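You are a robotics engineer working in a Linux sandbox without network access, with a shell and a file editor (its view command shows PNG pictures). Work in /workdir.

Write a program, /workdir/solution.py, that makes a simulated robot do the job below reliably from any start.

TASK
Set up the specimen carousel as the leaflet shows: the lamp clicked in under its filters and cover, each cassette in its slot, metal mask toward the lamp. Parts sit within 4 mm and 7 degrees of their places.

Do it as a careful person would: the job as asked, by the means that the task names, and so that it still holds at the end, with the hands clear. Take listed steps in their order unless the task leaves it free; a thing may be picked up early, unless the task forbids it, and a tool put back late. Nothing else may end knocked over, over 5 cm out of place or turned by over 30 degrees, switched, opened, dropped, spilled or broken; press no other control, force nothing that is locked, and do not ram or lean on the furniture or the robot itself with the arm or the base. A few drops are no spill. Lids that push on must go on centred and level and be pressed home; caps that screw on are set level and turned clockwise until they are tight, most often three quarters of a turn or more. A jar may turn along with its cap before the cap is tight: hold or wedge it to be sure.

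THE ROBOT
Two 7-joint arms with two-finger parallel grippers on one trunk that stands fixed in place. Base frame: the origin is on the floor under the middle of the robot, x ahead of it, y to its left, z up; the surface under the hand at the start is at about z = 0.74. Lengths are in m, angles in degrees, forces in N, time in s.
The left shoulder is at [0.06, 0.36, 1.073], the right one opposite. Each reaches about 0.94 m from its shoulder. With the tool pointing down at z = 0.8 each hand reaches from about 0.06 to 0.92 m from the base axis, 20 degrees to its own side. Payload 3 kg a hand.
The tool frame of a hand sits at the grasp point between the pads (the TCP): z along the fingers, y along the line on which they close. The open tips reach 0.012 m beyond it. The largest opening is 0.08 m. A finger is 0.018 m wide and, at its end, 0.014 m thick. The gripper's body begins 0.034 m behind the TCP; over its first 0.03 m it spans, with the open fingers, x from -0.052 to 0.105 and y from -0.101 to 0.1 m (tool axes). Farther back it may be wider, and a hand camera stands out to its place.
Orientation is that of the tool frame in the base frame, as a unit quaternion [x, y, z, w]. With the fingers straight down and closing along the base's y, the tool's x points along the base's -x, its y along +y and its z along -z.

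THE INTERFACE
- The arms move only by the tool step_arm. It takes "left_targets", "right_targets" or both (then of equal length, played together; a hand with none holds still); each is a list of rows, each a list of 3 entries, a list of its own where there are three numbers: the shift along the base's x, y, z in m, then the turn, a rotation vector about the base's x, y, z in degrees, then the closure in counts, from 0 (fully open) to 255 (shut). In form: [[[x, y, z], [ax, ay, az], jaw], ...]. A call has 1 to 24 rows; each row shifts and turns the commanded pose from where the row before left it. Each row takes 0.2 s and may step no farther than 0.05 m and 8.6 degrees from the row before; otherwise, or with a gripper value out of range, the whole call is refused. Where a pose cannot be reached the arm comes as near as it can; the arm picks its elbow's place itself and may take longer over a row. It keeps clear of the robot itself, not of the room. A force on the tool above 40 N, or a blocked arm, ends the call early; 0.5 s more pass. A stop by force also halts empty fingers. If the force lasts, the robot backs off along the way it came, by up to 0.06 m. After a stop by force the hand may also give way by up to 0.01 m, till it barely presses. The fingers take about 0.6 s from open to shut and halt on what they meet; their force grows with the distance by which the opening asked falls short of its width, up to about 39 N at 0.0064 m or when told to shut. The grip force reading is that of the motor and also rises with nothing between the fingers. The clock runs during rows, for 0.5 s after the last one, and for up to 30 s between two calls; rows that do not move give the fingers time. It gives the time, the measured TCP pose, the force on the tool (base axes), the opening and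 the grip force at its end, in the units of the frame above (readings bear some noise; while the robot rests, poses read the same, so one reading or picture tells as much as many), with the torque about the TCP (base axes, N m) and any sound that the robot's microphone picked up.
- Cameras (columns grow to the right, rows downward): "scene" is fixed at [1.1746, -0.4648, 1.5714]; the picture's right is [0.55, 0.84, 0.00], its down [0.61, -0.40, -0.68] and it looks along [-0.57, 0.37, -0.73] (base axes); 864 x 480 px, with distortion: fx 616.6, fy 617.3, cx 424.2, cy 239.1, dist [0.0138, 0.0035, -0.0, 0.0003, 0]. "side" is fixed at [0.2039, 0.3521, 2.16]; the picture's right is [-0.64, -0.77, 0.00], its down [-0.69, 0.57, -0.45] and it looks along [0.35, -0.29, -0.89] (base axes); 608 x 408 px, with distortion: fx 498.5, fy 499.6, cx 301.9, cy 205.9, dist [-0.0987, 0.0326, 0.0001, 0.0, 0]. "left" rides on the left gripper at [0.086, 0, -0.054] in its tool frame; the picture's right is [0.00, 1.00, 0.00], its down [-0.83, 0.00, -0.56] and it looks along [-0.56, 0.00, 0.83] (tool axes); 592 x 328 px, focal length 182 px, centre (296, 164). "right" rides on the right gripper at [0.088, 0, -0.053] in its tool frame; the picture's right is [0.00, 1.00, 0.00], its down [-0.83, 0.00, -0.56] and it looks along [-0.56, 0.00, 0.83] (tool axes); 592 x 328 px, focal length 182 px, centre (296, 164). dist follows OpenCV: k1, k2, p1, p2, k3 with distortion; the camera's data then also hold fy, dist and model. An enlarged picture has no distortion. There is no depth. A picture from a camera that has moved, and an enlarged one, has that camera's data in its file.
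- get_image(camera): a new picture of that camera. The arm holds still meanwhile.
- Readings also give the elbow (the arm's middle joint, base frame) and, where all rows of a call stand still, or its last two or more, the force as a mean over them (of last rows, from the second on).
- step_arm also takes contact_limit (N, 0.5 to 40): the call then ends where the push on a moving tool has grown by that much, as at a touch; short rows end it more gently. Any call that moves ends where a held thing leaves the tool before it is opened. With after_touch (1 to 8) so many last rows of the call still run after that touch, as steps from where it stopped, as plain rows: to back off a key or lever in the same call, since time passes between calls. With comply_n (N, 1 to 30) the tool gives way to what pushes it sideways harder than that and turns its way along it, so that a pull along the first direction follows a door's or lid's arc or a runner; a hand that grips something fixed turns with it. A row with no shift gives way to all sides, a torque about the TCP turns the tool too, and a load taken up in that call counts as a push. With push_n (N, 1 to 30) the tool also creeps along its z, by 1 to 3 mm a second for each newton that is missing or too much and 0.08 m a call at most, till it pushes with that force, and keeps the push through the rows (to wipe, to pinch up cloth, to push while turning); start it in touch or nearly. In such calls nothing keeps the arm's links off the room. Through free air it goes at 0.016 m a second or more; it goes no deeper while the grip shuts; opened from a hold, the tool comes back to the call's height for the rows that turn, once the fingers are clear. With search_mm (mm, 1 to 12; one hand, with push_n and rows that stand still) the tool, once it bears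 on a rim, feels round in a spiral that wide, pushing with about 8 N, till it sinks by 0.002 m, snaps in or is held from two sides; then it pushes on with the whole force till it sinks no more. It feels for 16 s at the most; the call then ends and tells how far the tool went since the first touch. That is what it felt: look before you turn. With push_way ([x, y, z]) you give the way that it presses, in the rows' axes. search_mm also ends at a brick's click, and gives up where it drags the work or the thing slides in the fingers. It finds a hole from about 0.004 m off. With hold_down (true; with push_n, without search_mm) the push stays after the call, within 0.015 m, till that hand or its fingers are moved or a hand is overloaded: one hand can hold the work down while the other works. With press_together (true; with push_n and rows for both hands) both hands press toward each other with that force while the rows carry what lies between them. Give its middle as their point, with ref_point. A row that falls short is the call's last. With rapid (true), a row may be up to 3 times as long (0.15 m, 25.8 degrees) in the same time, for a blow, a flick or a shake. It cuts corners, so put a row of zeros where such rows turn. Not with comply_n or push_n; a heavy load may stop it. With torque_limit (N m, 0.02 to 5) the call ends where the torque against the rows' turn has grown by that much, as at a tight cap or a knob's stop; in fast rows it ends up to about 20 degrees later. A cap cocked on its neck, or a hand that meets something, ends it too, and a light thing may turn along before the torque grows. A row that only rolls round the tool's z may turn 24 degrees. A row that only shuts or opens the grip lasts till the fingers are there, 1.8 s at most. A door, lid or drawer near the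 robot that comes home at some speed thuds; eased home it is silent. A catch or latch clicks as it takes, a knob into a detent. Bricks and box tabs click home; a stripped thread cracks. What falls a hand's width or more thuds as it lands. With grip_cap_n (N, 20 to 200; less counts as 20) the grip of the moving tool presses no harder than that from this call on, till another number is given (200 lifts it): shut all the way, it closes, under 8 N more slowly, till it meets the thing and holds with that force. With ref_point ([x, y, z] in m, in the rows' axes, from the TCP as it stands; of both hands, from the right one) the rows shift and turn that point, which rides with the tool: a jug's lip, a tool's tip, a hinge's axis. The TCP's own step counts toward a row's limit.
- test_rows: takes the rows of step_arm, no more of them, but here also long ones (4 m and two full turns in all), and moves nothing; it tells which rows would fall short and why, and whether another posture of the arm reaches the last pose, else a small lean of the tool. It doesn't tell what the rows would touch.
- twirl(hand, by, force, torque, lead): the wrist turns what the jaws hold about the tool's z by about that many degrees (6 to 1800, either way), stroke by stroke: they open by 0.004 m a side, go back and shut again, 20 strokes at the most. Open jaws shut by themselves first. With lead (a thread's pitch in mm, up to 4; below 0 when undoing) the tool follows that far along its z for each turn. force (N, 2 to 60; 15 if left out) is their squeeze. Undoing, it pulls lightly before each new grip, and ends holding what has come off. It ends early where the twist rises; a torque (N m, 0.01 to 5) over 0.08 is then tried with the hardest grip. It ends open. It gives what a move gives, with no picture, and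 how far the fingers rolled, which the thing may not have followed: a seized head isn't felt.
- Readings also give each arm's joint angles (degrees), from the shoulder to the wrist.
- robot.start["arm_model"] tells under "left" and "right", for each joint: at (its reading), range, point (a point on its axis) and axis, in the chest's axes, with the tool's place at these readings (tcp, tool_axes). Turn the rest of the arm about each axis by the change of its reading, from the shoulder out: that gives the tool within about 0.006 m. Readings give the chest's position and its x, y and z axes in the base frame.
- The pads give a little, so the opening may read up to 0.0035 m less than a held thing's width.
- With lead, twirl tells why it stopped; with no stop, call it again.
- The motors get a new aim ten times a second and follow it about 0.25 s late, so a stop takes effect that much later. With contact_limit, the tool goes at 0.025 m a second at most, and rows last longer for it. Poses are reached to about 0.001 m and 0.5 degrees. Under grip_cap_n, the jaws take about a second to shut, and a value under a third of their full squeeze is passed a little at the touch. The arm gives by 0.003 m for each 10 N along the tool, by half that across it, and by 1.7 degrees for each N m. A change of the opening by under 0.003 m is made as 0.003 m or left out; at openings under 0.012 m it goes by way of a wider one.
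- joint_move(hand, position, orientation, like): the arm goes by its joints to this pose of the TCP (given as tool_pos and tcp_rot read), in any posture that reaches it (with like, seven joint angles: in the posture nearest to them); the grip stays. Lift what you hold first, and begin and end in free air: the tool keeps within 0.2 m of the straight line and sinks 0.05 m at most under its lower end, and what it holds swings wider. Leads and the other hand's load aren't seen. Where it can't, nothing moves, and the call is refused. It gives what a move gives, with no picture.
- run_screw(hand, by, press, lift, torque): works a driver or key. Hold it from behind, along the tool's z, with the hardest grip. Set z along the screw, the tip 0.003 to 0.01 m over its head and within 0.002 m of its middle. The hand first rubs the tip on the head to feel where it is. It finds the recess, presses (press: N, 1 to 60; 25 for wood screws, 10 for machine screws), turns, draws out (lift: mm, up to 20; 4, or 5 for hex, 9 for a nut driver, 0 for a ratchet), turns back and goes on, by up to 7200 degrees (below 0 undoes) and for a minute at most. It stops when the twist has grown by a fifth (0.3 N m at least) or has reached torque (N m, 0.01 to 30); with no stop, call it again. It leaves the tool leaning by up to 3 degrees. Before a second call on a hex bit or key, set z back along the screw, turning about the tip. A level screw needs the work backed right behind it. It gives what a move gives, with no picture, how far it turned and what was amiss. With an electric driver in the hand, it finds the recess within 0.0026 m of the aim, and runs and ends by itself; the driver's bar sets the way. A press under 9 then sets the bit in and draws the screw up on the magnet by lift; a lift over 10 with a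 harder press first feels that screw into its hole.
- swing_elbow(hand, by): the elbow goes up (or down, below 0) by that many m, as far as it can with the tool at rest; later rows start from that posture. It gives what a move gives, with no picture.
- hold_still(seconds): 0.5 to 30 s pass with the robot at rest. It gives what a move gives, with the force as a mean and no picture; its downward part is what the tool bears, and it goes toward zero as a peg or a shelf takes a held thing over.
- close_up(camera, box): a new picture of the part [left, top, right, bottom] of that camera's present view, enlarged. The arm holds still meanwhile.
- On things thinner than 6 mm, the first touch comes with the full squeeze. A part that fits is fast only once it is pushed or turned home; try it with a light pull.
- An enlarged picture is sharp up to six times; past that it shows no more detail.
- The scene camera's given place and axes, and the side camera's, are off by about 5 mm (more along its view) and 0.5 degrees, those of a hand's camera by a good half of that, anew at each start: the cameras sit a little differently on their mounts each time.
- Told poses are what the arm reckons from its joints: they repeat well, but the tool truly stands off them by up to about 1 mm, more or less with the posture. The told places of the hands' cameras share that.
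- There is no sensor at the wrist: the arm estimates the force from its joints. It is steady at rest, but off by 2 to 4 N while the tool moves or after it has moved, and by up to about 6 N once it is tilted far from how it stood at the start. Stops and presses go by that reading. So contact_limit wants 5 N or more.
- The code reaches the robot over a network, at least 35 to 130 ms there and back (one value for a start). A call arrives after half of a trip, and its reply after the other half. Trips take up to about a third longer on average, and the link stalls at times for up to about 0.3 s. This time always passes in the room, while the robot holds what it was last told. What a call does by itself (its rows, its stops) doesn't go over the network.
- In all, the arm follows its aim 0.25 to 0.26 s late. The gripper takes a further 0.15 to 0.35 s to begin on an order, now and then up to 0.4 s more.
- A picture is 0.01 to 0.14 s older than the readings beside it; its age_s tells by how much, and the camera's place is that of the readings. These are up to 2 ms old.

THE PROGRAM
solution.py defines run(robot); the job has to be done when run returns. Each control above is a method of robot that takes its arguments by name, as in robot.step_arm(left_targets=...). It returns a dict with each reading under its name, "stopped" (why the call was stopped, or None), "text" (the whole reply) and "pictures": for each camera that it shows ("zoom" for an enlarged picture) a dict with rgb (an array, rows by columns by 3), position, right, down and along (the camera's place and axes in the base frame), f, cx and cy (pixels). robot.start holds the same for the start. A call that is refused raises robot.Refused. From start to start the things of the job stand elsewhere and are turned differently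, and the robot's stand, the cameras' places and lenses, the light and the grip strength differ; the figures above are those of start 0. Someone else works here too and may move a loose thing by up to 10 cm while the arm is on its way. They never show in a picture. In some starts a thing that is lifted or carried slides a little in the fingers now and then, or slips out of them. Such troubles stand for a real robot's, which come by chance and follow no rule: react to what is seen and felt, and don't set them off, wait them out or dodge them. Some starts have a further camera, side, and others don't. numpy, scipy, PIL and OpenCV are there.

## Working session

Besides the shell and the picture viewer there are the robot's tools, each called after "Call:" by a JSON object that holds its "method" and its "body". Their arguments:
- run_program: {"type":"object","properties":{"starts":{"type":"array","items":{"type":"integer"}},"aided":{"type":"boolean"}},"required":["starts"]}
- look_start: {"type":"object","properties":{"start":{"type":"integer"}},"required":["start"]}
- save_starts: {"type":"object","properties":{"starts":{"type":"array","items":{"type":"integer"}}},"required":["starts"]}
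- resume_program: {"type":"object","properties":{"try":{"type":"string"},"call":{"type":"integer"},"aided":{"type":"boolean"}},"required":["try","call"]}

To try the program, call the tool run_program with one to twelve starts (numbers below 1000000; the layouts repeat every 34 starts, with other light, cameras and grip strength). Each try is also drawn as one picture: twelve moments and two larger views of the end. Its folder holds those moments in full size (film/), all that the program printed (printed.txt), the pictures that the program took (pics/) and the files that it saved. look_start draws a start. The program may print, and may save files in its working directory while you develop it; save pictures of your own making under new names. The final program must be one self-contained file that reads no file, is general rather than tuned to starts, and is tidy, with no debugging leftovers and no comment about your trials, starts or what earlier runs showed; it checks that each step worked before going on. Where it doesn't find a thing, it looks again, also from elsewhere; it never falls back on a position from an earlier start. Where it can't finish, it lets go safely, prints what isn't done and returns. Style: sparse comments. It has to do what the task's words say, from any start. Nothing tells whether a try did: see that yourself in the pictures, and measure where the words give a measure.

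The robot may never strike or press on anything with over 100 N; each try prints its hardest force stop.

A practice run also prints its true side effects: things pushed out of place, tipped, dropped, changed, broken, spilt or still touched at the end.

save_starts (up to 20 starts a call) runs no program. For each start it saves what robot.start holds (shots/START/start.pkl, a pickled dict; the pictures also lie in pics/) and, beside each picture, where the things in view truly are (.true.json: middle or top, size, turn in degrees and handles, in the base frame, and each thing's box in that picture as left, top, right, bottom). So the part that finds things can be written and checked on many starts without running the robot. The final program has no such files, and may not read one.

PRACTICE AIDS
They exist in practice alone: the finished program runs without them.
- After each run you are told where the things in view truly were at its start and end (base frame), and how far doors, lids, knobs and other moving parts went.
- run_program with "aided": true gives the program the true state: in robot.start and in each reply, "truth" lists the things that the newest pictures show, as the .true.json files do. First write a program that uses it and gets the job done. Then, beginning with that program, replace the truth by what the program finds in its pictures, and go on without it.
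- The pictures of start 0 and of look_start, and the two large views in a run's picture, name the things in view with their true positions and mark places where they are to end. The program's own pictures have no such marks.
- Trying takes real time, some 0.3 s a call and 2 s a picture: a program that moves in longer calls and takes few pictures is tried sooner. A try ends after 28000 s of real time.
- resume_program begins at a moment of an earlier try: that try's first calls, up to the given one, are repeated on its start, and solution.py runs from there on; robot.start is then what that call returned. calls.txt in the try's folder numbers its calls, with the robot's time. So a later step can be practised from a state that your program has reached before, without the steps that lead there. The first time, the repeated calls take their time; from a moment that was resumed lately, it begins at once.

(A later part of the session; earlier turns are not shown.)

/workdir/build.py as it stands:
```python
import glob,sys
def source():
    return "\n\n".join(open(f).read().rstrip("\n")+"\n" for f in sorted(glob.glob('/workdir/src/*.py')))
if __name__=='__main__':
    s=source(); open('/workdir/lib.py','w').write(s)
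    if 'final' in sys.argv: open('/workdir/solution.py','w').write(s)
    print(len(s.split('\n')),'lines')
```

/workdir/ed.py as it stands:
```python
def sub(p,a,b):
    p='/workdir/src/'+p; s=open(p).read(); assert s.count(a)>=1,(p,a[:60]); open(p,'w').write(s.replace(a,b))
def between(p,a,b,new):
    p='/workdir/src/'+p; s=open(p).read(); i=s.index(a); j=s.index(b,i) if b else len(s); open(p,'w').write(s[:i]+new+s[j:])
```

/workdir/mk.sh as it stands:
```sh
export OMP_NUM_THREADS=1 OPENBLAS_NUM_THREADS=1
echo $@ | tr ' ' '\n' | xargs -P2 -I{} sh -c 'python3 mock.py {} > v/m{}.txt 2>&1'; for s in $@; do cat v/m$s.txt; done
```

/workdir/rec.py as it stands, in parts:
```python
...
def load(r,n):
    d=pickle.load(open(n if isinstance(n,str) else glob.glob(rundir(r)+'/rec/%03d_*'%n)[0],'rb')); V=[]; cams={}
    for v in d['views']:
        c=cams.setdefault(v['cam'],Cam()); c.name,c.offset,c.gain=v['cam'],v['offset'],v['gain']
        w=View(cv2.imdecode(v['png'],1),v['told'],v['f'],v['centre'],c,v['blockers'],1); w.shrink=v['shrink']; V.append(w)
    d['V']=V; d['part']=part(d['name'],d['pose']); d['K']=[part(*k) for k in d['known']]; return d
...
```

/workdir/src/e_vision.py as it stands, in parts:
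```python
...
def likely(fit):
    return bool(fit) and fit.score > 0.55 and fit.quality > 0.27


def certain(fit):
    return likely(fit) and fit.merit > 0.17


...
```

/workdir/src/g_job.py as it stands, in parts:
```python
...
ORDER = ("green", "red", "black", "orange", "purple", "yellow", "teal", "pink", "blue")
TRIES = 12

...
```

```bash
cd /workdir && python3 - <<'E'
import pickle,os,numpy as np
for s in (0,1,2,9):
    T,V=pickle.load(open('data/%d.pkl'%s,'rb')); P,cal=pickle.load(open('data/%d.fit'%s,'rb'))
    os.makedirs('runs/D%d_start%d/rec'%(s,s),exist_ok=True)
    pickle.dump(dict(tag='stock',name='carousel',pose=P[0],start=None,known=[],truth=T,views=[dict(png=v['png'],told=v['told'],f=v['f'],centre=v['centre'],cam=v['cam'],offset=cal[v['cam']][0],gain=cal[v['cam']][1],blockers=v['blockers'],shrink=min(1,0.42/v['f']/0.0011)) for v in V if v['tag']=='survey']),open('runs/D%d_start%d/rec/001_stock_carousel.pkl'%(s,s),'wb'))
E
cat > ts.sh <<'E'
export OMP_NUM_THREADS=1 OPENBLAS_NUM_THREADS=1
echo $@ | tr ' ' '\n' | xargs -P2 -I{} python3 t_s.py {}
E
sh ts.sh D0 D1 D2 D9
cat > solution.py <<'E'
import sys; sys.path.insert(0,'/workdir')
import dev
def run(robot): dev.run(robot)
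E
sed -i 's/^TRIES = 12/TRIES = 8/' src/g_job.py; python3 build.py; sh mk.sh 12 5
```

```text
D0 18s wide 0.56/0.44,0.58/0.45,0.58/0.44 | rack 0.56/0.36
D1 25s wide 0.64/0.41,0.65/0.41 | black 0.55/0.10,0.76/0.53 | pink 0.63/0.39,0.56/0.39,0.56/0.39 | blue 0.78/0.15,0.95/0.58
D2 23s blue 0.76/0.19,0.75/0.16,0.88/0.58
D9 21s purple 0.60/0.36,0.60/0.36,0.60/0.36
1793 lines
12 sim 564 cpu 24 calls 357 jm 79 lamp:L. narrow:L. wide:L. cover:L. green:R>. red:R>. black:R>. orange:R>. purple:R>. yellow:R>. teal:R>. pink:R>. blue:R>. [The carousel is set up.]
5 sim 454 cpu 21 calls 290 jm 57 lamp:L. narrow:L. wide:L. cover:L. green:L. red:R>. black:R. orange:R. purple:R. yellow:R3.5>. teal:R. pink:R>. blue:R>. [The carousel is set up.]
```

```bash
cd /workdir && python3 - <<'E'
from ed import *
sub('e_vision.py','return likely(fit) and fit.merit > 0.17','return likely(fit) and (fit.merit > 0.17 or fit.quality > 0.35)')
E
python3 build.py
```

```text
1793 lines
```

Call:
{"method": "run_program", "body": {"starts": [0,5,2,23], "aided": true}}

```text
start 0: the program ran to its end; ended at 671 s after 721 calls; force stops 0; side effects: lc purple is still touched; picture: runs/012_start0/film.png
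truly, at the start (base frame, m): specimen carousel middle [0.655, -0.04, 0.769], turned -84.0 degrees; panel cassette middle [0.747, -0.379, 0.754], turned -174.0 degrees; swatch cassette middle [0.619, -0.453, 0.757], turned -167.0 degrees; swatch cassette middle [0.762, -0.315, 0.764], turned 106.0 degrees; swatch cassette middle [0.681, -0.243, 0.753], turned -16.0 degrees; swatch cassette middle [0.618, -0.185, 0.752], turned -104.0 degrees; swatch cassette middle [0.515, -0.226, 0.756], turned 171.0 degrees; swatch cassette middle [0.778, -0.238, 0.752], turned 167.0 degrees; swatch cassette middle [0.589, -0.292, 0.751], turned 13.0 degrees; swatch cassette middle [0.521, -0.454, 0.753], turned 15.0 degrees; narrow filter middle [0.661, 0.171, 0.792], turned -41.0 degrees; wide filter middle [0.405, 0.194, 0.796], turned -100.0 degrees; lamp cover middle [0.734, 0.17, 0.759], turned -1.0 degrees; xenon lamp middle [0.665, 0.255, 0.791], turned -90.0 degrees; parts tray middle [0.635, 0.2, 0.749], turned -90.0 degrees; leaflet middle [0.89, 0.255, 0.873], turned -90.0 degrees
truly, at the end (base frame, m): specimen carousel middle [0.655, -0.04, 0.769], turned -84.0 degrees; panel cassette middle [0.589, -0.073, 0.83], turned 115.0 degrees; swatch cassette middle [0.626, -0.109, 0.83], turned 156.0 degrees; swatch cassette middle [0.677, -0.112, 0.83], turned -164.0 degrees; swatch cassette middle [0.678, -0.242, 0.753], turned -15.0 degrees; swatch cassette middle [0.36, -0.5, 1.104], turned 110.0 degrees; swatch cassette middle [0.71, 0.014, 0.83], turned -44.0 degrees; swatch cassette middle [0.778, -0.237, 0.751], turned 166.0 degrees; swatch cassette middle [0.586, -0.291, 0.751], turned 14.0 degrees; swatch cassette middle [0.52, -0.454, 0.753], turned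 16.0 degrees; narrow filter middle [0.661, 0.171, 0.792], turned -41.0 degrees; wide filter middle [0.405, 0.194, 0.796], turned -100.0 degrees; lamp cover middle [0.734, 0.17, 0.759], turned -1.0 degrees; xenon lamp middle [0.657, -0.039, 0.83], turned -121.0 degrees
e; nothing moved
632 the right arm refused a move: it found no way there; nothing moved
632 the right arm refused a move: it found no way there; nothing moved
632 the right arm refused a move: it found no way there; nothing moved
632 the right arm refused a move: it found no way there; nothing moved
632 the right arm refused a move: it found no way there; nothing moved
632 the right arm refused a move: it found no way there; nothing moved
632 the right arm refused a move: it found no way there; nothing moved
632 the right arm refused a move: it found no way there; nothing moved
632 the right arm refused a move: it found no way there; nothing moved
632 the right arm refused a move: it found no way there; nothing moved
632 the right arm refused a move: it found no way there; nothing moved
632 the right arm refused a move: it found no way there; nothing moved
632 the right arm refused a move: it found no way there; nothing moved
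632 the right arm refused a move: it found no way there; nothing moved
632 the right arm refused a move: it found no way there; nothing moved
632 the right arm refused a move: it found no way there; nothing moved
632 the right arm refused a move: it found no way there; nothing moved
632 the right arm refused a move: it found no way there; nothing moved
632 the right arm refused a move: it found no way there; nothing moved
632 the right arm refused a move: it found no way there; nothing moved
632 the right arm refused a move: it found no way there; nothing moved
632 the right arm refused a move: it found no way there; nothing moved
632 the right arm refused a move: it found no way there; nothing moved
632 the right arm refused a move: it found no way there; nothing moved
632 the right arm refused a move: it found no way there; nothing moved
632 the right arm refused a move: it found no way there; nothing moved
632 the right arm refused a move: it found no way there; nothing moved
632 the right arm refused a move: it found no way there; nothing moved
632 the right arm refused a move: it found no way there; nothing moved
632 the right arm refused a move: it found no way there; nothing moved
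632 the right arm refused a move: it found no way there; nothing moved
632 the right arm refused a move: it found no way there; nothing moved
632 the right arm refused a move: it found no way there; nothing moved
671 Not done: lamp, narrow filter, wide filter, cover, purple cassette, yellow cassette, teal cassette, pink casse
sim 671 real 548 cpu 109

start 5: the program ran to its end; ended at 3541 s after 3730 calls; force stops 14, the hardest at 49 N; side effects: none; picture: runs/012_start5/film.png
truly, at the start (base frame, m): specimen carousel middle [0.701, 0.015, 0.769], turned -169.0 degrees; panel cassette middle [0.687, -0.336, 0.801], turned -90.0 degrees; swatch cassette middle [0.64, -0.172, 0.754], turned 11.0 degrees; swatch cassette middle [0.6, -0.185, 0.801], turned -90.0 degrees; swatch cassette middle [0.54, -0.293, 0.754], turned 63.0 degrees; swatch cassette middle [0.649, -0.291, 0.785], turned 51.0 degrees; swatch cassette middle [0.762, -0.218, 0.801], turned 126.0 degrees; swatch cassette middle [0.711, -0.297, 0.751], turned 179.0 degrees; swatch cassette middle [0.749, -0.266, 0.763], turned -137.0 degrees; swatch cassette middle [0.6, -0.335, 0.801], turned -90.0 degrees; narrow filter middle [0.668, 0.229, 0.792], turned 14.0 degrees; wide filter middle [0.61, 0.305, 0.801], turned -90.0 degrees; lamp cover middle [0.642, 0.383, 0.755], turned 62.0 degrees; xenon lamp middle [0.715, 0.305, 0.791], turned -90.0 degrees; parts tray middle [0.685, 0.25, 0.749], turned -90.0 degrees; parts tray middle [0.685, -0.26, 0.75], turned -90.0 degrees
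truly, at the end (base frame, m): specimen carousel middle [0.701, 0.016, 0.769], turned -169.0 degrees; panel cassette middle [0.451, -0.001, 0.745], turned 60.0 degrees; swatch cassette middle [0.629, 0.039, 0.83], turned 71.0 degrees; swatch cassette middle [0.63, -0.013, 0.83], turned 110.0 degrees; swatch cassette middle [0.664, -0.052, 0.83], turned 151.0 degrees; swatch cassette middle [0.627, -0.218, 0.751], turned 43.0 degrees; swatch cassette middle [0.759, -0.032, 0.83], turned -129.0 degrees; swatch cassette middle [0.699, -0.228, 0.751], turned -167.0 degrees; swatch cassette middle [0.758, 0.063, 0.83], turned -49.0 degrees; swatch cassette middle [0.594, -0.298, 0.801], turned -78.0 degrees; narrow filter middle [0.668, 0.229, 0.792], turned 14.0 degrees; wide filter middle [0.61, 0.305, 0.801], turned -90.0 degrees; lamp cover middle [0.642, 0.383, 0.755], turned 62.0 degrees; xenon lamp middle [0.701, 0.014, 0.83], turned -116.0 degrees
teal cassette wasn't found
2192 the right arm fell short: out of reach
2193 the right arm fell short: out of reach
2195 the right arm fell short: out of reach
2197 the right arm fell short: out of reach
2198 the right arm fell short: out of reach
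2200 the right arm fell short: out of reach
2201 the right arm fell short: out of reach
2203 the right arm fell short: out of reach
2207 the lamp isn't where it was
2236 the lamp isn't where it was
2259 the lamp isn't where it was
2291 the lamp isn't where it was
2313 the lamp isn't where it was
2343 the lamp isn't where it was
2366 the lamp isn't where it was
2393 the lamp isn't where it was
2482 the black cassette wasn't found
2540 the black cassette wasn't found
2594 the black cassette wasn't found
2649 the black cassette wasn't found
2707 the black cassette wasn't found
2766 the black cassette wasn't found
2829 the black cassette wasn't found
2887 the black cassette wasn't found
2927 the fingers missed the purple cassette
2937 the fingers missed the purple cassette
2949 the fingers missed the purple cassette
2960 the fingers missed the purple cassette
2973 the fingers missed the purple cassette
2985 the fingers missed the purple cassette
2994 the left arm fell short: out of reach
3002 the left arm fell short: out of reach
3043 the teal cassette wasn't found
3103 the teal cassette wasn't found
3158 the teal cassette wasn't found
3220 the teal cassette wasn't found
3270 the teal cassette wasn't found
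3322 the teal cassette wasn't found
3377 the teal cassette wasn't found
3434 the teal cassette wasn't found
3488 the fingers missed the blue cassette
3499 the fingers missed the blue cassette
3509 the right arm fell short: stopped in row 2 (right hand): the force on the tool passed its limit at 40 N (the r
3514 the right arm fell short: stopped in row 2 (right hand): the force on the tool passed its limit at 40 N (the r
3521 the right arm fell short: stopped in row 2 (right hand): the force on the tool passed its limit at 40 N (the r
3528 the right arm fell short: stopped in row 2 (right hand): the force on the tool passed its limit at 40 N (the r
3533 the right arm fell short: stopped in row 2 (right hand): the force on the tool passed its limit at 40 N (the r
3538 the right arm fell short: stopped in row 2 (right hand): the force on the tool passed its limit at 40 N (the r
3541 Not done: lamp, narrow filter, wide filter, cover, black cassette, purple cassette, teal cassette, blue casset
sim 3541 real 2684 cpu 891

start 2: the program ran to its end; ended at 1377 s after 1362 calls; force stops 0; side effects: gs tee was pushed out of place; picture: runs/012_start2/film.png
truly, at the start (base frame, m): specimen carousel middle [0.68, -0.092, 0.769], turned -167.0 degrees; panel cassette middle [0.494, 0.223, 0.76], turned 94.0 degrees; swatch cassette middle [0.657, 0.164, 0.756], turned 144.0 degrees; swatch cassette middle [0.756, 0.139, 0.754], turned -131.0 degrees; swatch cassette middle [0.526, 0.276, 0.756], turned 159.0 degrees; swatch cassette middle [0.484, 0.031, 0.746], turned -101.0 degrees; swatch cassette middle [0.55, 0.092, 0.753], turned 156.0 degrees; swatch cassette middle [0.628, 0.214, 0.765], turned 34.0 degrees; swatch cassette middle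 [0.645, 0.047, 0.758], turned 16.0 degrees; swatch cassette middle [0.791, 0.251, 0.75], turned 55.0 degrees; narrow filter middle [0.66, -0.315, 0.792], turned 52.0 degrees; wide filter middle [0.693, -0.407, 0.801], turned 88.0 degrees; lamp cover middle [0.547, -0.307, 0.759], turned 78.0 degrees; xenon lamp middle [0.588, -0.403, 0.791], turned 88.0 degrees; parts tray middle [0.615, 0.16, 0.75], turned 78.0 degrees; leaflet middle [0.364, -0.427, 0.873], turned 89.0 degrees
truly, at the end (base frame, m): specimen carousel middle [0.68, -0.092, 0.769], turned -167.0 degrees; panel cassette middle [0.638, -0.031, 0.83], turned 33.0 degrees; swatch cassette middle [0.418, -0.122, 0.746], turned 120.0 degrees; swatch cassette middle [0.61, -0.124, 0.83], turned 113.0 degrees; swatch cassette middle [0.359, 0.0, 0.748], turned 120.0 degrees; swatch cassette middle [0.698, -0.167, 0.83], turned -167.0 degrees; swatch cassette middle [0.741, -0.139, 0.83], turned -127.0 degrees; swatch cassette middle [0.755, -0.089, 0.83], turned -87.0 degrees; swatch cassette middle [0.736, -0.042, 0.83], turned -46.0 degrees; swatch cassette middle [0.689, -0.018, 0.83], turned -7.0 degrees; narrow filter middle [0.66, -0.315, 0.792], turned 52.0 degrees; wide filter middle [0.693, -0.407, 0.801], turned 88.0 degrees; lamp cover middle [0.547, -0.307, 0.759], turned 78.0 degrees; xenon lamp middle [0.68, -0.094, 0.83], turned 95.0 degrees; leaflet middle [0.364, -0.427, 0.873], turned 89.0 degrees
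e fingers missed the purple cassette
699 the fingers missed the yellow cassette
741 the fingers missed the yellow cassette
760 the fingers missed the yellow cassette
777 the left arm refused a move: it found no way there; nothing moved
778 the left arm refused a move: it found no way there; nothing moved
779 the left arm refused a move: it found no way there; nothing moved
779 the left arm refused a move: it found no way there; nothing moved
779 the left arm refused a move: it found no way there; nothing moved
871 the fingers missed the pink cassette
882 the fingers missed the pink cassette
893 the fingers missed the pink cassette
917 the pink cassette isn't where the right hand expects it
938 the right arm refused a move: it found no way there; nothing moved
971 the blue cassette isn't where it was
1049 the lamp isn't where it was
1072 the lamp isn't where it was
1096 the lamp isn't where it was
1118 the lamp isn't where it was
1140 the lamp isn't where it was
1164 the lamp isn't where it was
1187 the lamp isn't where it was
1210 the lamp isn't where it was
1230 the left arm refused a move: it found no way there; nothing moved
1230 the left arm refused a move: it found no way there; nothing moved
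1230 the left arm refused a move: it found no way there; nothing moved
1230 the left arm refused a move: it found no way there; nothing moved
1230 the left arm refused a move: it found no way there; nothing moved
1230 the left arm refused a move: it found no way there; nothing moved
1230 the left arm refused a move: it found no way there; nothing moved
1230 the left arm refused a move: it found no way there; nothing moved
1250 the fingers missed the purple cassette
1263 the fingers missed the purple cassette
1274 the fingers missed the purple cassette
1284 the fingers missed the purple cassette
1364 the left arm refused a move: it found no way there; nothing moved
1364 the left arm refused a move: it found no way there; nothing moved
1364 the left arm refused a move: it found no way there; nothing moved
1364 the left arm refused a move: it found no way there; nothing moved
1364 the left arm refused a move: it found no way there; nothing moved
1364 the left arm refused a move: it found no way there; nothing moved
1364 the left arm refused a move: it found no way there; nothing moved
1364 the left arm refused a move: it found no way there; nothing moved
1377 Not done: lamp, narrow filter, wide filter, cover, red cassette, yellow cassette
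sim 1377 real 1088 cpu 197

start 23: the program ran to its end; ended at 654 s after 749 calls; force stops 0; side effects: lc red is still touched; picture: runs/012_start23/film.png
truly, at the start (base frame, m): specimen carousel middle [0.586, 0.059, 0.769], turned -95.0 degrees; panel cassette middle [0.608, -0.33, 0.755], turned -126.0 degrees; swatch cassette middle [0.726, -0.215, 0.765], turned 171.0 degrees; swatch cassette middle [0.616, -0.161, 0.764], turned 87.0 degrees; swatch cassette middle [0.676, -0.344, 0.76], turned -18.0 degrees; swatch cassette middle [0.61, -0.111, 0.754], turned -14.0 degrees; swatch cassette middle [0.738, -0.137, 0.761], turned 84.0 degrees; swatch cassette middle [0.664, -0.205, 0.751], turned -179.0 degrees; swatch cassette middle [0.589, -0.228, 0.751], turned -165.0 degrees; swatch cassette middle [0.515, -0.351, 0.752], turned -62.0 degrees; narrow filter middle [0.715, 0.316, 0.792], turned -82.0 degrees; wide filter middle [0.544, 0.357, 0.801], turned -88.0 degrees; lamp cover middle [0.726, 0.249, 0.759], turned -89.0 degrees; xenon lamp middle [0.649, 0.36, 0.791], turned -88.0 degrees; parts tray middle [0.621, 0.305, 0.749], turned -88.0 degrees; parts tray middle [0.635, -0.21, 0.75], turned -90.0 degrees
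truly, at the end (base frame, m): specimen carousel middle [0.586, 0.059, 0.769], turned -95.0 degrees; panel cassette middle [0.608, -0.33, 0.755], turned -126.0 degrees; swatch cassette middle [0.36, 0.5, 1.104], turned 46.0 degrees; swatch cassette middle [0.593, -0.017, 0.83], turned -175.0 degrees; swatch cassette middle [0.676, -0.344, 0.76], turned -18.0 degrees; swatch cassette middle [0.61, -0.111, 0.754], turned -14.0 degrees; swatch cassette middle [0.738, -0.137, 0.761], turned 84.0 degrees; swatch cassette middle [0.664, -0.205, 0.751], turned -179.0 degrees; swatch cassette middle [0.589, -0.228, 0.751], turned -165.0 degrees; swatch cassette middle [0.515, -0.351, 0.752], turned -62.0 degrees; narrow filter middle [0.586, 0.059, 0.829], turned -105.0 degrees; wide filter middle [0.544, 0.357, 0.801], turned -88.0 degrees; lamp cover middle [0.726, 0.249, 0.759], turned -89.0 degrees; xenon lamp middle [0.587, 0.059, 0.83], turned -120.0 degrees
used a move: it found no way there; nothing moved
594 the left arm refused a move: it found no way there; nothing moved
594 the left arm refused a move: it found no way there; nothing moved
594 the left arm refused a move: it found no way there; nothing moved
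594 the left arm refused a move: it found no way there; nothing moved
594 the left arm refused a move: it found no way there; nothing moved
594 the left arm refused a move: it found no way there; nothing moved
594 the left arm refused a move: it found no way there; nothing moved
594 the left arm refused a move: it found no way there; nothing moved
594 the left arm refused a move: it found no way there; nothing moved
594 the left arm refused a move: it found no way there; nothing moved
594 the left arm refused a move: it found no way there; nothing moved
594 the left arm refused a move: it found no way there; nothing moved
594 the left arm refused a move: it found no way there; nothing moved
594 the left arm refused a move: it found no way there; nothing moved
594 the left arm refused a move: it found no way there; nothing moved
594 the left arm refused a move: it found no way there; nothing moved
594 the left arm refused a move: it found no way there; nothing moved
594 the left arm refused a move: it found no way there; nothing moved
594 the left arm refused a move: it found no way there; nothing moved
594 the left arm refused a move: it found no way there; nothing moved
594 the left arm refused a move: it found no way there; nothing moved
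594 the left arm refused a move: it found no way there; nothing moved
594 the left arm refused a move: it found no way there; nothing moved
594 the left arm refused a move: it found no way there; nothing moved
594 the left arm refused a move: it found no way there; nothing moved
594 the left arm refused a move: it found no way there; nothing moved
594 the left arm refused a move: it found no way there; nothing moved
594 the left arm refused a move: it found no way there; nothing moved
594 the left arm refused a move: it found no way there; nothing moved
594 the left arm refused a move: it found no way there; nothing moved
594 the left arm refused a move: it found no way there; nothing moved
594 the left arm refused a move: it found no way there; nothing moved
594 the left arm refused a move: it found no way there; nothing moved
654 Not done: narrow filter, wide filter, cover, red cassette, black cassette, orange cassette, purple cassette, y
sim 654 real 559 cpu 114
```

```bash
cd /workdir; ls; wc -l src/*.py dev.py; ls runs | tail -20
```

```text
__pycache__
build.py
collect.py
data
dev.py
ds.py
ed.py
kin0.py
lib.py
m1.py
m2.py
m3.py
m4.py
meas.py
mk.sh
mock.py
mont.py
pics
rec.py
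runs
shots
solution.py
src
start0
t_a.py
t_dbg.py
t_dims.py
t_kin.py
t_near.py
t_order.py
t_ring.py
t_s.py
t_show.py
t_top.py
t_vis.py
ts.sh
tv.sh
v
xp.py
  151 src/a_geometry.py
  230 src/b_arm.py
  293 src/c_shapes.py
  125 src/d_camera.py
  284 src/e_vision.py
  151 src/f_plan.py
  546 src/g_job.py
   88 dev.py
 1868 total
009_start15
009_start18
009_start2
009_start21
009_start25
009_start3
009_start30
009_start5
009_start7
009_start9
010_start12
011_start12
012_start0
012_start2
012_start23
012_start5
D0_start0
D1_start1
D2_start2
D9_start9
```

```bash
cd /workdir; cat src/a_geometry.py src/b_arm.py
```

```text
"""Sets up the light-fastness carousel as its leaflet shows.

Every thing is a small solid model that is fitted to enlarged pictures of the hand cameras. One hand picks a
lying cassette and passes it to the other, which holds it by its tab and lines it up with its slot by sight.
"""
import heapq
import itertools

import cv2
import numpy as np
from scipy.spatial.transform import Rotation

MM = 0.001
TABLE = 0.74
X, Y, Z = np.eye(3)
CUBE = np.array(list(itertools.product((-1, 1), repeat=3)))
RANDOM = np.random.default_rng(1)


class Trouble(Exception):
    """A step didn't work; the caller looks again and retries."""


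# ---------------------------------------------------------------- poses and boxes

def unit(v):
    return v / (np.linalg.norm(v, axis=-1, keepdims=True) + 1e-12)


def size(v):
    return np.linalg.norm(v, axis=-1)


def pose(place=(0, 0, 0), axes=np.eye(3)):
    place, axes = np.asarray(place, float), np.asarray(axes, float)
    T = np.zeros(np.broadcast_shapes(place.shape[:-1], axes.shape[:-2]) + (4, 4))
    T[..., :3, :3], T[..., :3, 3], T[..., 3, 3] = axes, place, 1
    return T


def spin(vector):
    vector = np.asarray(vector, float)
    return Rotation.from_rotvec(vector.reshape(-1, 3)).as_matrix().reshape(vector.shape + (3,))


def turn(axis, degrees):
    return pose(axes=spin(np.radians(degrees)[..., None] * axis))


def twist(v):
    return pose(v[..., :3], spin(v[..., 3:]))


def untwist(T):
    return np.r_[T[:3, 3], Rotation.from_matrix(T[:3, :3]).as_rotvec()]


def inverse(T):
    back = np.swapaxes(T[..., :3, :3], -1, -2)
    return pose(-(back @ T[..., :3, 3:])[..., 0], back)


def apply(T, points):
    return np.asarray(points) @ np.swapaxes(T[..., :3, :3], -1, -2) + (T[..., None, :3, 3] if T.ndim > 2 else T[:3, 3])


def aligned(z, x):
    """Axes with the given z, and with x as near to the given one as can be."""
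    z = unit(np.asarray(z, float))
    y = unit(np.cross(z, x))
    return np.stack(np.broadcast_arrays(np.cross(y, z), y, z), -1)


def angle(a, b):
    return np.degrees(np.arccos(np.clip((unit(a) * unit(b)).sum(-1), -1, 1)))


def apart(A, B, at=(0, 0, 0)):
    """How far a point (m) and the axes (degrees) of two poses differ."""
    return size(apply(A, at) - apply(B, at)), np.degrees(size(untwist(inverse(A) @ B)[3:]))


def differ(A, B, gap, tilt, at=(0, 0, 0)):
    return bool(np.any(np.array(apart(A, B, at)) > (gap, tilt)))


def heading(degrees):
    a = np.radians(degrees)
    return np.stack([np.cos(a), np.sin(a), 0 * a], -1)


def azimuth(v):
    return np.degrees(np.arctan2(v[..., 1], v[..., 0]))


def box(x, y, z):
    """A box from its ranges in mm (a number stands for +/-), as the map of the cube [-1, 1] onto it."""
    low, high = np.array([(-r, r) if np.isscalar(r) else r for r in (x, y, z)]).T * MM
    return pose((low + high) / 2, np.diag(high - low) / 2)[None]


def drum(radius, z, sides=4):
    return turn(Z, np.arange(sides) * 180 / sides) @ box(radius, radius * np.tan(np.pi / 2 / sides), z)


def join(*groups):
    return np.concatenate([np.reshape(g, (-1, 4, 4)) for g in groups] + [np.zeros((0, 4, 4))])


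def gaps(A, B):
    """Separating-axis distance of the boxes A[i] and B[i]; below zero they overlap."""
    ha, hb = np.linalg.norm(A[:, :3, :3], axis=1), np.linalg.norm(B[:, :3, :3], axis=1)
    back = np.swapaxes(A[:, :3, :3] / ha[:, None], 1, 2)
    R = back @ (B[:, :3, :3] / hb[:, None])
    t = (back @ (B - A)[:, :3, 3:])[..., 0]
    C = np.abs(R)
    faces = np.maximum(np.abs(t) - ha - (C * hb[:, None]).sum(2),
                       np.abs((R * t[..., None]).sum(1)) - hb - (C * ha[..., None]).sum(1))
    i, j = [1, 2, 0], [2, 0, 1]
    edges = (np.abs(t[:, j, None] * R[:, i] - t[:, i, None] * R[:, j]) - ha[:, i, None] * C[:, j]
             - ha[:, j, None] * C[:, i] - hb[:, None, i] * C[:, :, j] - hb[:, None, j] * C[:, :, i])
    edges = np.where(C < 0.998, edges / np.sqrt(np.maximum(1 - R * R, 1e-3)), -1)
    return np.maximum(faces.max(1), edges.max((1, 2)))


def clearance(movers, fixed, enough=0.03):
    """For each set of boxes in movers (n, k, 4, 4): its least distance from the fixed boxes."""
    least = np.full(len(movers), enough)
    span = np.abs(movers[..., :3, :3]).sum(-1) + enough
    low, high = movers[..., :3, 3] - span, movers[..., :3, 3] + span
    span = np.abs(fixed[:, :3, :3]).sum(-1)
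    lows, highs = fixed[:, :3, 3] - span, fixed[:, :3, 3] + span
    near = (low.min(0, initial=9)[:, None] < highs) & (high.max(0, initial=-9)[:, None] > lows)
    k, m = np.nonzero(near.all(-1))
    n, pair = np.nonzero(((low[:, k] < highs[m]) & (high[:, k] > lows[m])).all(-1))
    np.minimum.at(least, n, gaps(movers[n, k[pair]], fixed[m[pair]]))
    return least


def hidden(eye, points, boxes, slack=0.7 * MM):
    """Which points have a box between them and the eye."""
    if not len(boxes) or not len(points):
        return np.zeros(len(points), bool)
    back = np.linalg.inv(boxes)
    start = apply(back, eye[None])
    way = apply(back, points) - start
    way = np.where(np.abs(way) < 1e-9, 1e-9, way)
    a, b = (-1 - start) / way, (1 - start) / way
    enter, leave = np.minimum(a, b).max(2), np.maximum(a, b).min(2)
    length = size(points - eye)
    return ((enter > 0) & ((np.minimum(leave, 1) - enter) * length > slack)).any(0)


# ---------------------------------------------------------------- the arms

FULL_OPENING = 0.08
TIP = 12 * MM
PALM = join(box(20, 103, (-100, -34)), box((-52, -28), 16, (-88, -44)), box((71, 110), 13, (-88, -49)),
            box((25, 85), 6, (-98, -70)))
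WRIST = join(box(50, 50, (-275, -100)), turn(Z, 45) @ box(95, 45, (-150, -100)))
TABLE_TOP = box((100, 1400), 1200, (0, 1000 * TABLE))


def fingers(opening, stroke=0):
    y = opening / 2 / MM
    one = join(box(9, (y - stroke / MM, y + 14.2), (-5, 12)), box(10, (y + 9, y + 21), (-14, -5)),
               box(10.5, (y + 13, y + 27), (-34, -14)))
    return join(one, turn(Z, 180) @ one)


def hand_boxes(opening):
    return join(fingers(opening), PALM)


class Chain:
    """Kinematics of one arm."""

    def __init__(self, model, chest):
        self.zero = np.radians(model["at"])
        self.low, self.high = np.radians(np.array(model["range"]) + [6, -6]).T
        self.low[3] = np.radians(38)
        self.points = apply(chest, model["point"])
        self.axes = unit(np.array(model["axis"]) @ chest[:3, :3].T)
        self.tool = chest @ pose(model["tcp"], aligned(model["tool_axes"][2], model["tool_axes"][0]))
        self.skew = np.array([np.cross(np.eye(3), a) for a in self.axes])

    def forward(self, q):
        """Tool poses, and the points and axes of the joints, for postures q (n, 7)."""
        R, shift = np.eye(3)[None], np.zeros((1, 3))
        points, axes = np.empty((2, len(q), 7, 3))
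        for j, K in enumerate(self.skew):
            points[:, j], axes[:, j] = R @ self.points[j] + shift, R @ self.axes[j]
            a = (q[:, j] - self.zero[j])[:, None, None]
            R = R @ (np.eye(3) + np.sin(a) * K + (1 - np.cos(a)) * (K @ K))
            shift = points[:, j] - R @ self.points[j]
        return pose(shift, R) @ self.tool, points, axes

    def solve(self, goals, near=None):
        """Postures for the tool poses, and which of them reach. With near, they follow on from those."""
        if near is None:
            q = np.radians([0., 10, 0, 115, 0, 55, 0])[None].repeat(len(goals), 0)
            q[:, 0] = np.radians(azimuth(goals[:, :3, 3] - 0.2 * goals[:, :3, 2] - self.points[0])) * self.axes[0, 2]
        else:
            q = np.array(np.broadcast_to(near, (len(goals), 7)))
        free = np.ones_like(q)
        middle = (self.low[6] + self.high[6]) / 2
        for step in range(0 if near is None else 22, 40):
            tool, points, axes = self.forward(q)
            D = goals[:, :3, :3] @ np.swapaxes(tool[:, :3, :3], 1, 2)
            axis = (D - np.swapaxes(D, 1, 2))[:, [2, 0, 1], [1, 2, 0]]
            swing = unit(axis) * np.arctan2(size(axis), np.trace(D, axis1=1, axis2=2) - 1)[:, None]
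            error = np.c_[goals[:, :3, 3] - tool[:, :3, 3], 0.3 * swing]
            if step == 0:
                q[:, 6] = (swing * axes[:, 6]).sum(1)
                continue
            J = np.concatenate([np.cross(axes, tool[:, None, :3, 3] - points), 0.3 * axes], 2)
            Jw = J * free[..., None]
            pull = -q * [0, 0, 0.4, 0, 0.05, 0, 0] * free * (step < 22)
            gain = np.linalg.solve(np.swapaxes(J, 1, 2) @ Jw + 2e-4 * np.eye(6),
                                   (error - (J * pull[..., None]).sum(1))[..., None])
            move = pull + (Jw @ gain)[..., 0]
            q = q + move / np.maximum(1, np.abs(move).max(1, keepdims=True) / 0.35)
            wrapped = (q[:, 6] - middle + np.pi) % (2 * np.pi) + middle - np.pi
            free = np.where((q < self.low) | (q > self.high), 0.01, 1.0)
            q = np.clip(q, self.low, self.high)
            if step < 14:
                q[:, 6], free[:, 6] = wrapped, 1
        return q, size(error) < 0.4 * MM

    def strain(self, q):
        """Grows as postures near the joints' limits, a straight elbow or an elbow swung far out."""
        room = np.degrees(np.minimum(q - self.low, self.high - q))
        return (np.maximum(0, 1 - room / 15) ** 2).sum(-1) + 0.5 * q[..., 2] ** 2

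    def limbs(self, q):
        tool, points, axes = self.forward(q)

        def limb(a, b, across, half):
            axes_ = aligned(b - a, across)
            extent = np.stack(np.broadcast_arrays(*half, size(b - a) / 2 + 0.055), -1)
            return pose((a + b) / 2, axes_ * extent[:, None])[:, None]

        return np.concatenate([tool[:, None] @ WRIST,
                               limb(points[:, 1], points[:, 3], axes[:, 3], (0.09, 0.07)),
                               limb(points[:, 3], points[:, 5], axes[:, 5], (0.09, 0.06)),
                               limb(points[:, 5], tool[:, :3, 3] - 0.207 * tool[:, :3, 2], axes[:, 5], (0.06, 0.06))],
                              1)


class Arm:
    """One arm with its gripper: its readings, its moves, and what it holds."""

    def __init__(self, robot, name):
        self.robot, self.name = robot, name
        self.side = 1 if name == "left" else -1
        start = robot.start
        x, _, z = start["chest axes"]
        self.chain = Chain(start["arm_model"][name], pose(start["chest position"], aligned(z, x)))
        self.rest = self.chain.solve(pose([[0.36, 0.5 * self.side, 1.16]], aligned(-Z, -X)))[0][0]
        self.jaw = 0
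        self.other = self.held = self.grip = self.width = None
        self.read(start)
        self.camera = Camera(robot, name, self)

    def read(self, reply):
        self.tool = pose(reply[self.name + "_tool_pos"], Rotation.from_quat(reply[self.name + "_tcp_rot"]).as_matrix())
        self.q = np.radians(reply[self.name + "_joint angles"])
        self.opening = reply[self.name + "_opening"]
        if self.held:
            self.held.pose = self.tool @ self.grip

    def hold(self, part):
        self.held, self.grip, self.width = part, inverse(self.tool) @ part.pose, self.opening

    def boxes(self, q=None, rigid=None):
        """The boxes of the arm and of what rides on its tool (the hand and its load), for each of the postures q."""
        q = self.q[None] if q is None else q
        if rigid is None:
            rigid = join(hand_boxes(self.opening), self.grip @ self.held.shape.boxes if self.held else [])
        return np.concatenate([self.chain.forward(q)[0][:, None] @ rigid, self.chain.limbs(q)], 1)

    def route(self, goal, fixed, margin=0.02):
        """Postures that lead to the goal by moves that are straight in the joints and stay clear; or None."""
        ends = np.array([self.q, goal])
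        tools = self.chain.forward(ends)[0]
        lifts = [pose(Z * up + X * back) @ tools for up, back in ((0.06, 0), (0.12, -0.03), (0.22, -0.08))]
        above, reached = self.chain.solve(join(*lifts), np.tile(ends, (3, 1)))
        rests = self.rest[None].repeat(2, 0)
        rests[:, 6] = ends[:, 6]
        between = self.q + RANDOM.random((12, 7)) * (goal - self.q) - RANDOM.random((12, 1)) * [0, 0.5, 0, 0, 0, 0, 0]
        nodes = np.concatenate([ends, above[reached], rests, between])
        room = np.minimum(margin, 0.7 * clearance(self.boxes(ends), fixed))

        def free(a, b):
            share = np.linspace(0, 1, int(np.abs(nodes[a] - nodes[b]).max() / 0.04) + 3)[:, None]
            q = nodes[a] + share * (nodes[b] - nodes[a])
            path = self.chain.forward(q)[0][:, :3, 3]
            bulge = size(path - path[0] - share * (path[-1] - path[0])).max()
            if bulge > 0.18 or path[:, 2].min() < path[[0, -1], 2].min() - 0.04:
                return False
            needed = np.minimum(margin, (room + 0.1 * size(path[:, None] - tools[:, :3, 3])).min(1))
            return (clearance(self.boxes(q), fixed) >= needed)[1:].all()

        def cost(a, b):
            return 0 if a == b else 0.7 + np.abs(nodes[a] - nodes[b]).max()

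        queue, done = [(0, 0, [0])], set()
        while queue:
            _, spent, trail = heapq.heappop(queue)
            here = trail[-1]
            if here in done or (here and not free(trail[-2], here)):
                continue
            if here == 1:
                return nodes[trail[1:]]
            done.add(here)
            for k in set(range(len(nodes))) - done:
                heapq.heappush(queue, (spent + cost(here, k) + cost(k, 1), spent + cost(here, k), trail + [k]))
        return None

    def call(self, control, **arguments):
        try:
            reply = control(**arguments)
        except self.robot.Refused as refusal:
            raise Trouble(f"the {self.name} arm refused a move: {refusal}")
        self.other.read(reply)
        self.read(reply)
        return reply

    def play(self, rows, **options):
        return self.call(self.robot.step_arm, **{self.name + "_targets": rows}, **options)

    def pause(self, rows=1, **options):
        return self.play([[[0, 0, 0], [0, 0, 0], self.jaw]] * rows, **options)

    def check(self, reply, goal=None):
        """Raises Trouble if the load is gone or the tool didn't get to its goal."""
        if self.held and reply["stopped"] and goal is not None:
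            self.pause(3)
        if self.held and abs(self.opening - self.width) > max(5 * MM, 0.3 * self.width):
            part, self.held = self.held, None
            part.lose()
            raise Trouble(f"the {part.name} slipped out of the {self.name} hand")
        if goal is not None and (reply["stopped"] or differ(goal, self.tool, 8 * MM, 4)):
            raise Trouble(f"the {self.name} arm fell short: {reply['stopped'] or 'out of reach'}")

    def line(self, goal, step=0.03, touch=None):
        """Moves the tool straight to a pose. With touch (N) it may end early at a contact."""
        shift = goal[:3, 3] - self.tool[:3, 3]
        swing = Rotation.from_matrix(goal[:3, :3] @ self.tool[:3, :3].T).as_rotvec(degrees=True)
        count = int(max(size(shift) / step, size(swing) / 7)) + 1
        row = [(shift / count).tolist(), (swing / count).tolist(), self.jaw]
        for done in range(0, count, 24):
            reply = self.play([row] * min(24, count - done), **({"contact_limit": touch} if touch else {}))
            if reply["stopped"]:
                break
        self.check(reply, None if touch else goal)
        return reply

    def shift(self, by, **options):
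        return self.line(pose(by) @ self.tool, **options)

    def swing_to(self, q):
        goal = self.chain.forward(q[None])[0][0]
        self.check(self.call(self.robot.joint_move, hand=self.name, position=goal[:3, 3].tolist(),
                             orientation=Rotation.from_matrix(goal[:3, :3]).as_quat().tolist(),
                             like=np.degrees(q).tolist()), goal)

    def set_jaws(self, opening):
        jaw = int(np.clip(round(255 * (1 - opening / FULL_OPENING)), 0, 255))
        if jaw != self.jaw or abs(self.opening - opening) > 3 * MM:
            self.jaw = jaw
            self.pause()

    def grasp(self, width):
        """Shuts the fingers; whether they met something of that width."""
        self.set_jaws(0)
        return -4 * MM < self.opening - width < 3 * MM

    def release(self, room=4 * MM):
        self.held = None
        self.set_jaws(self.opening + 2 * room + MM)
```

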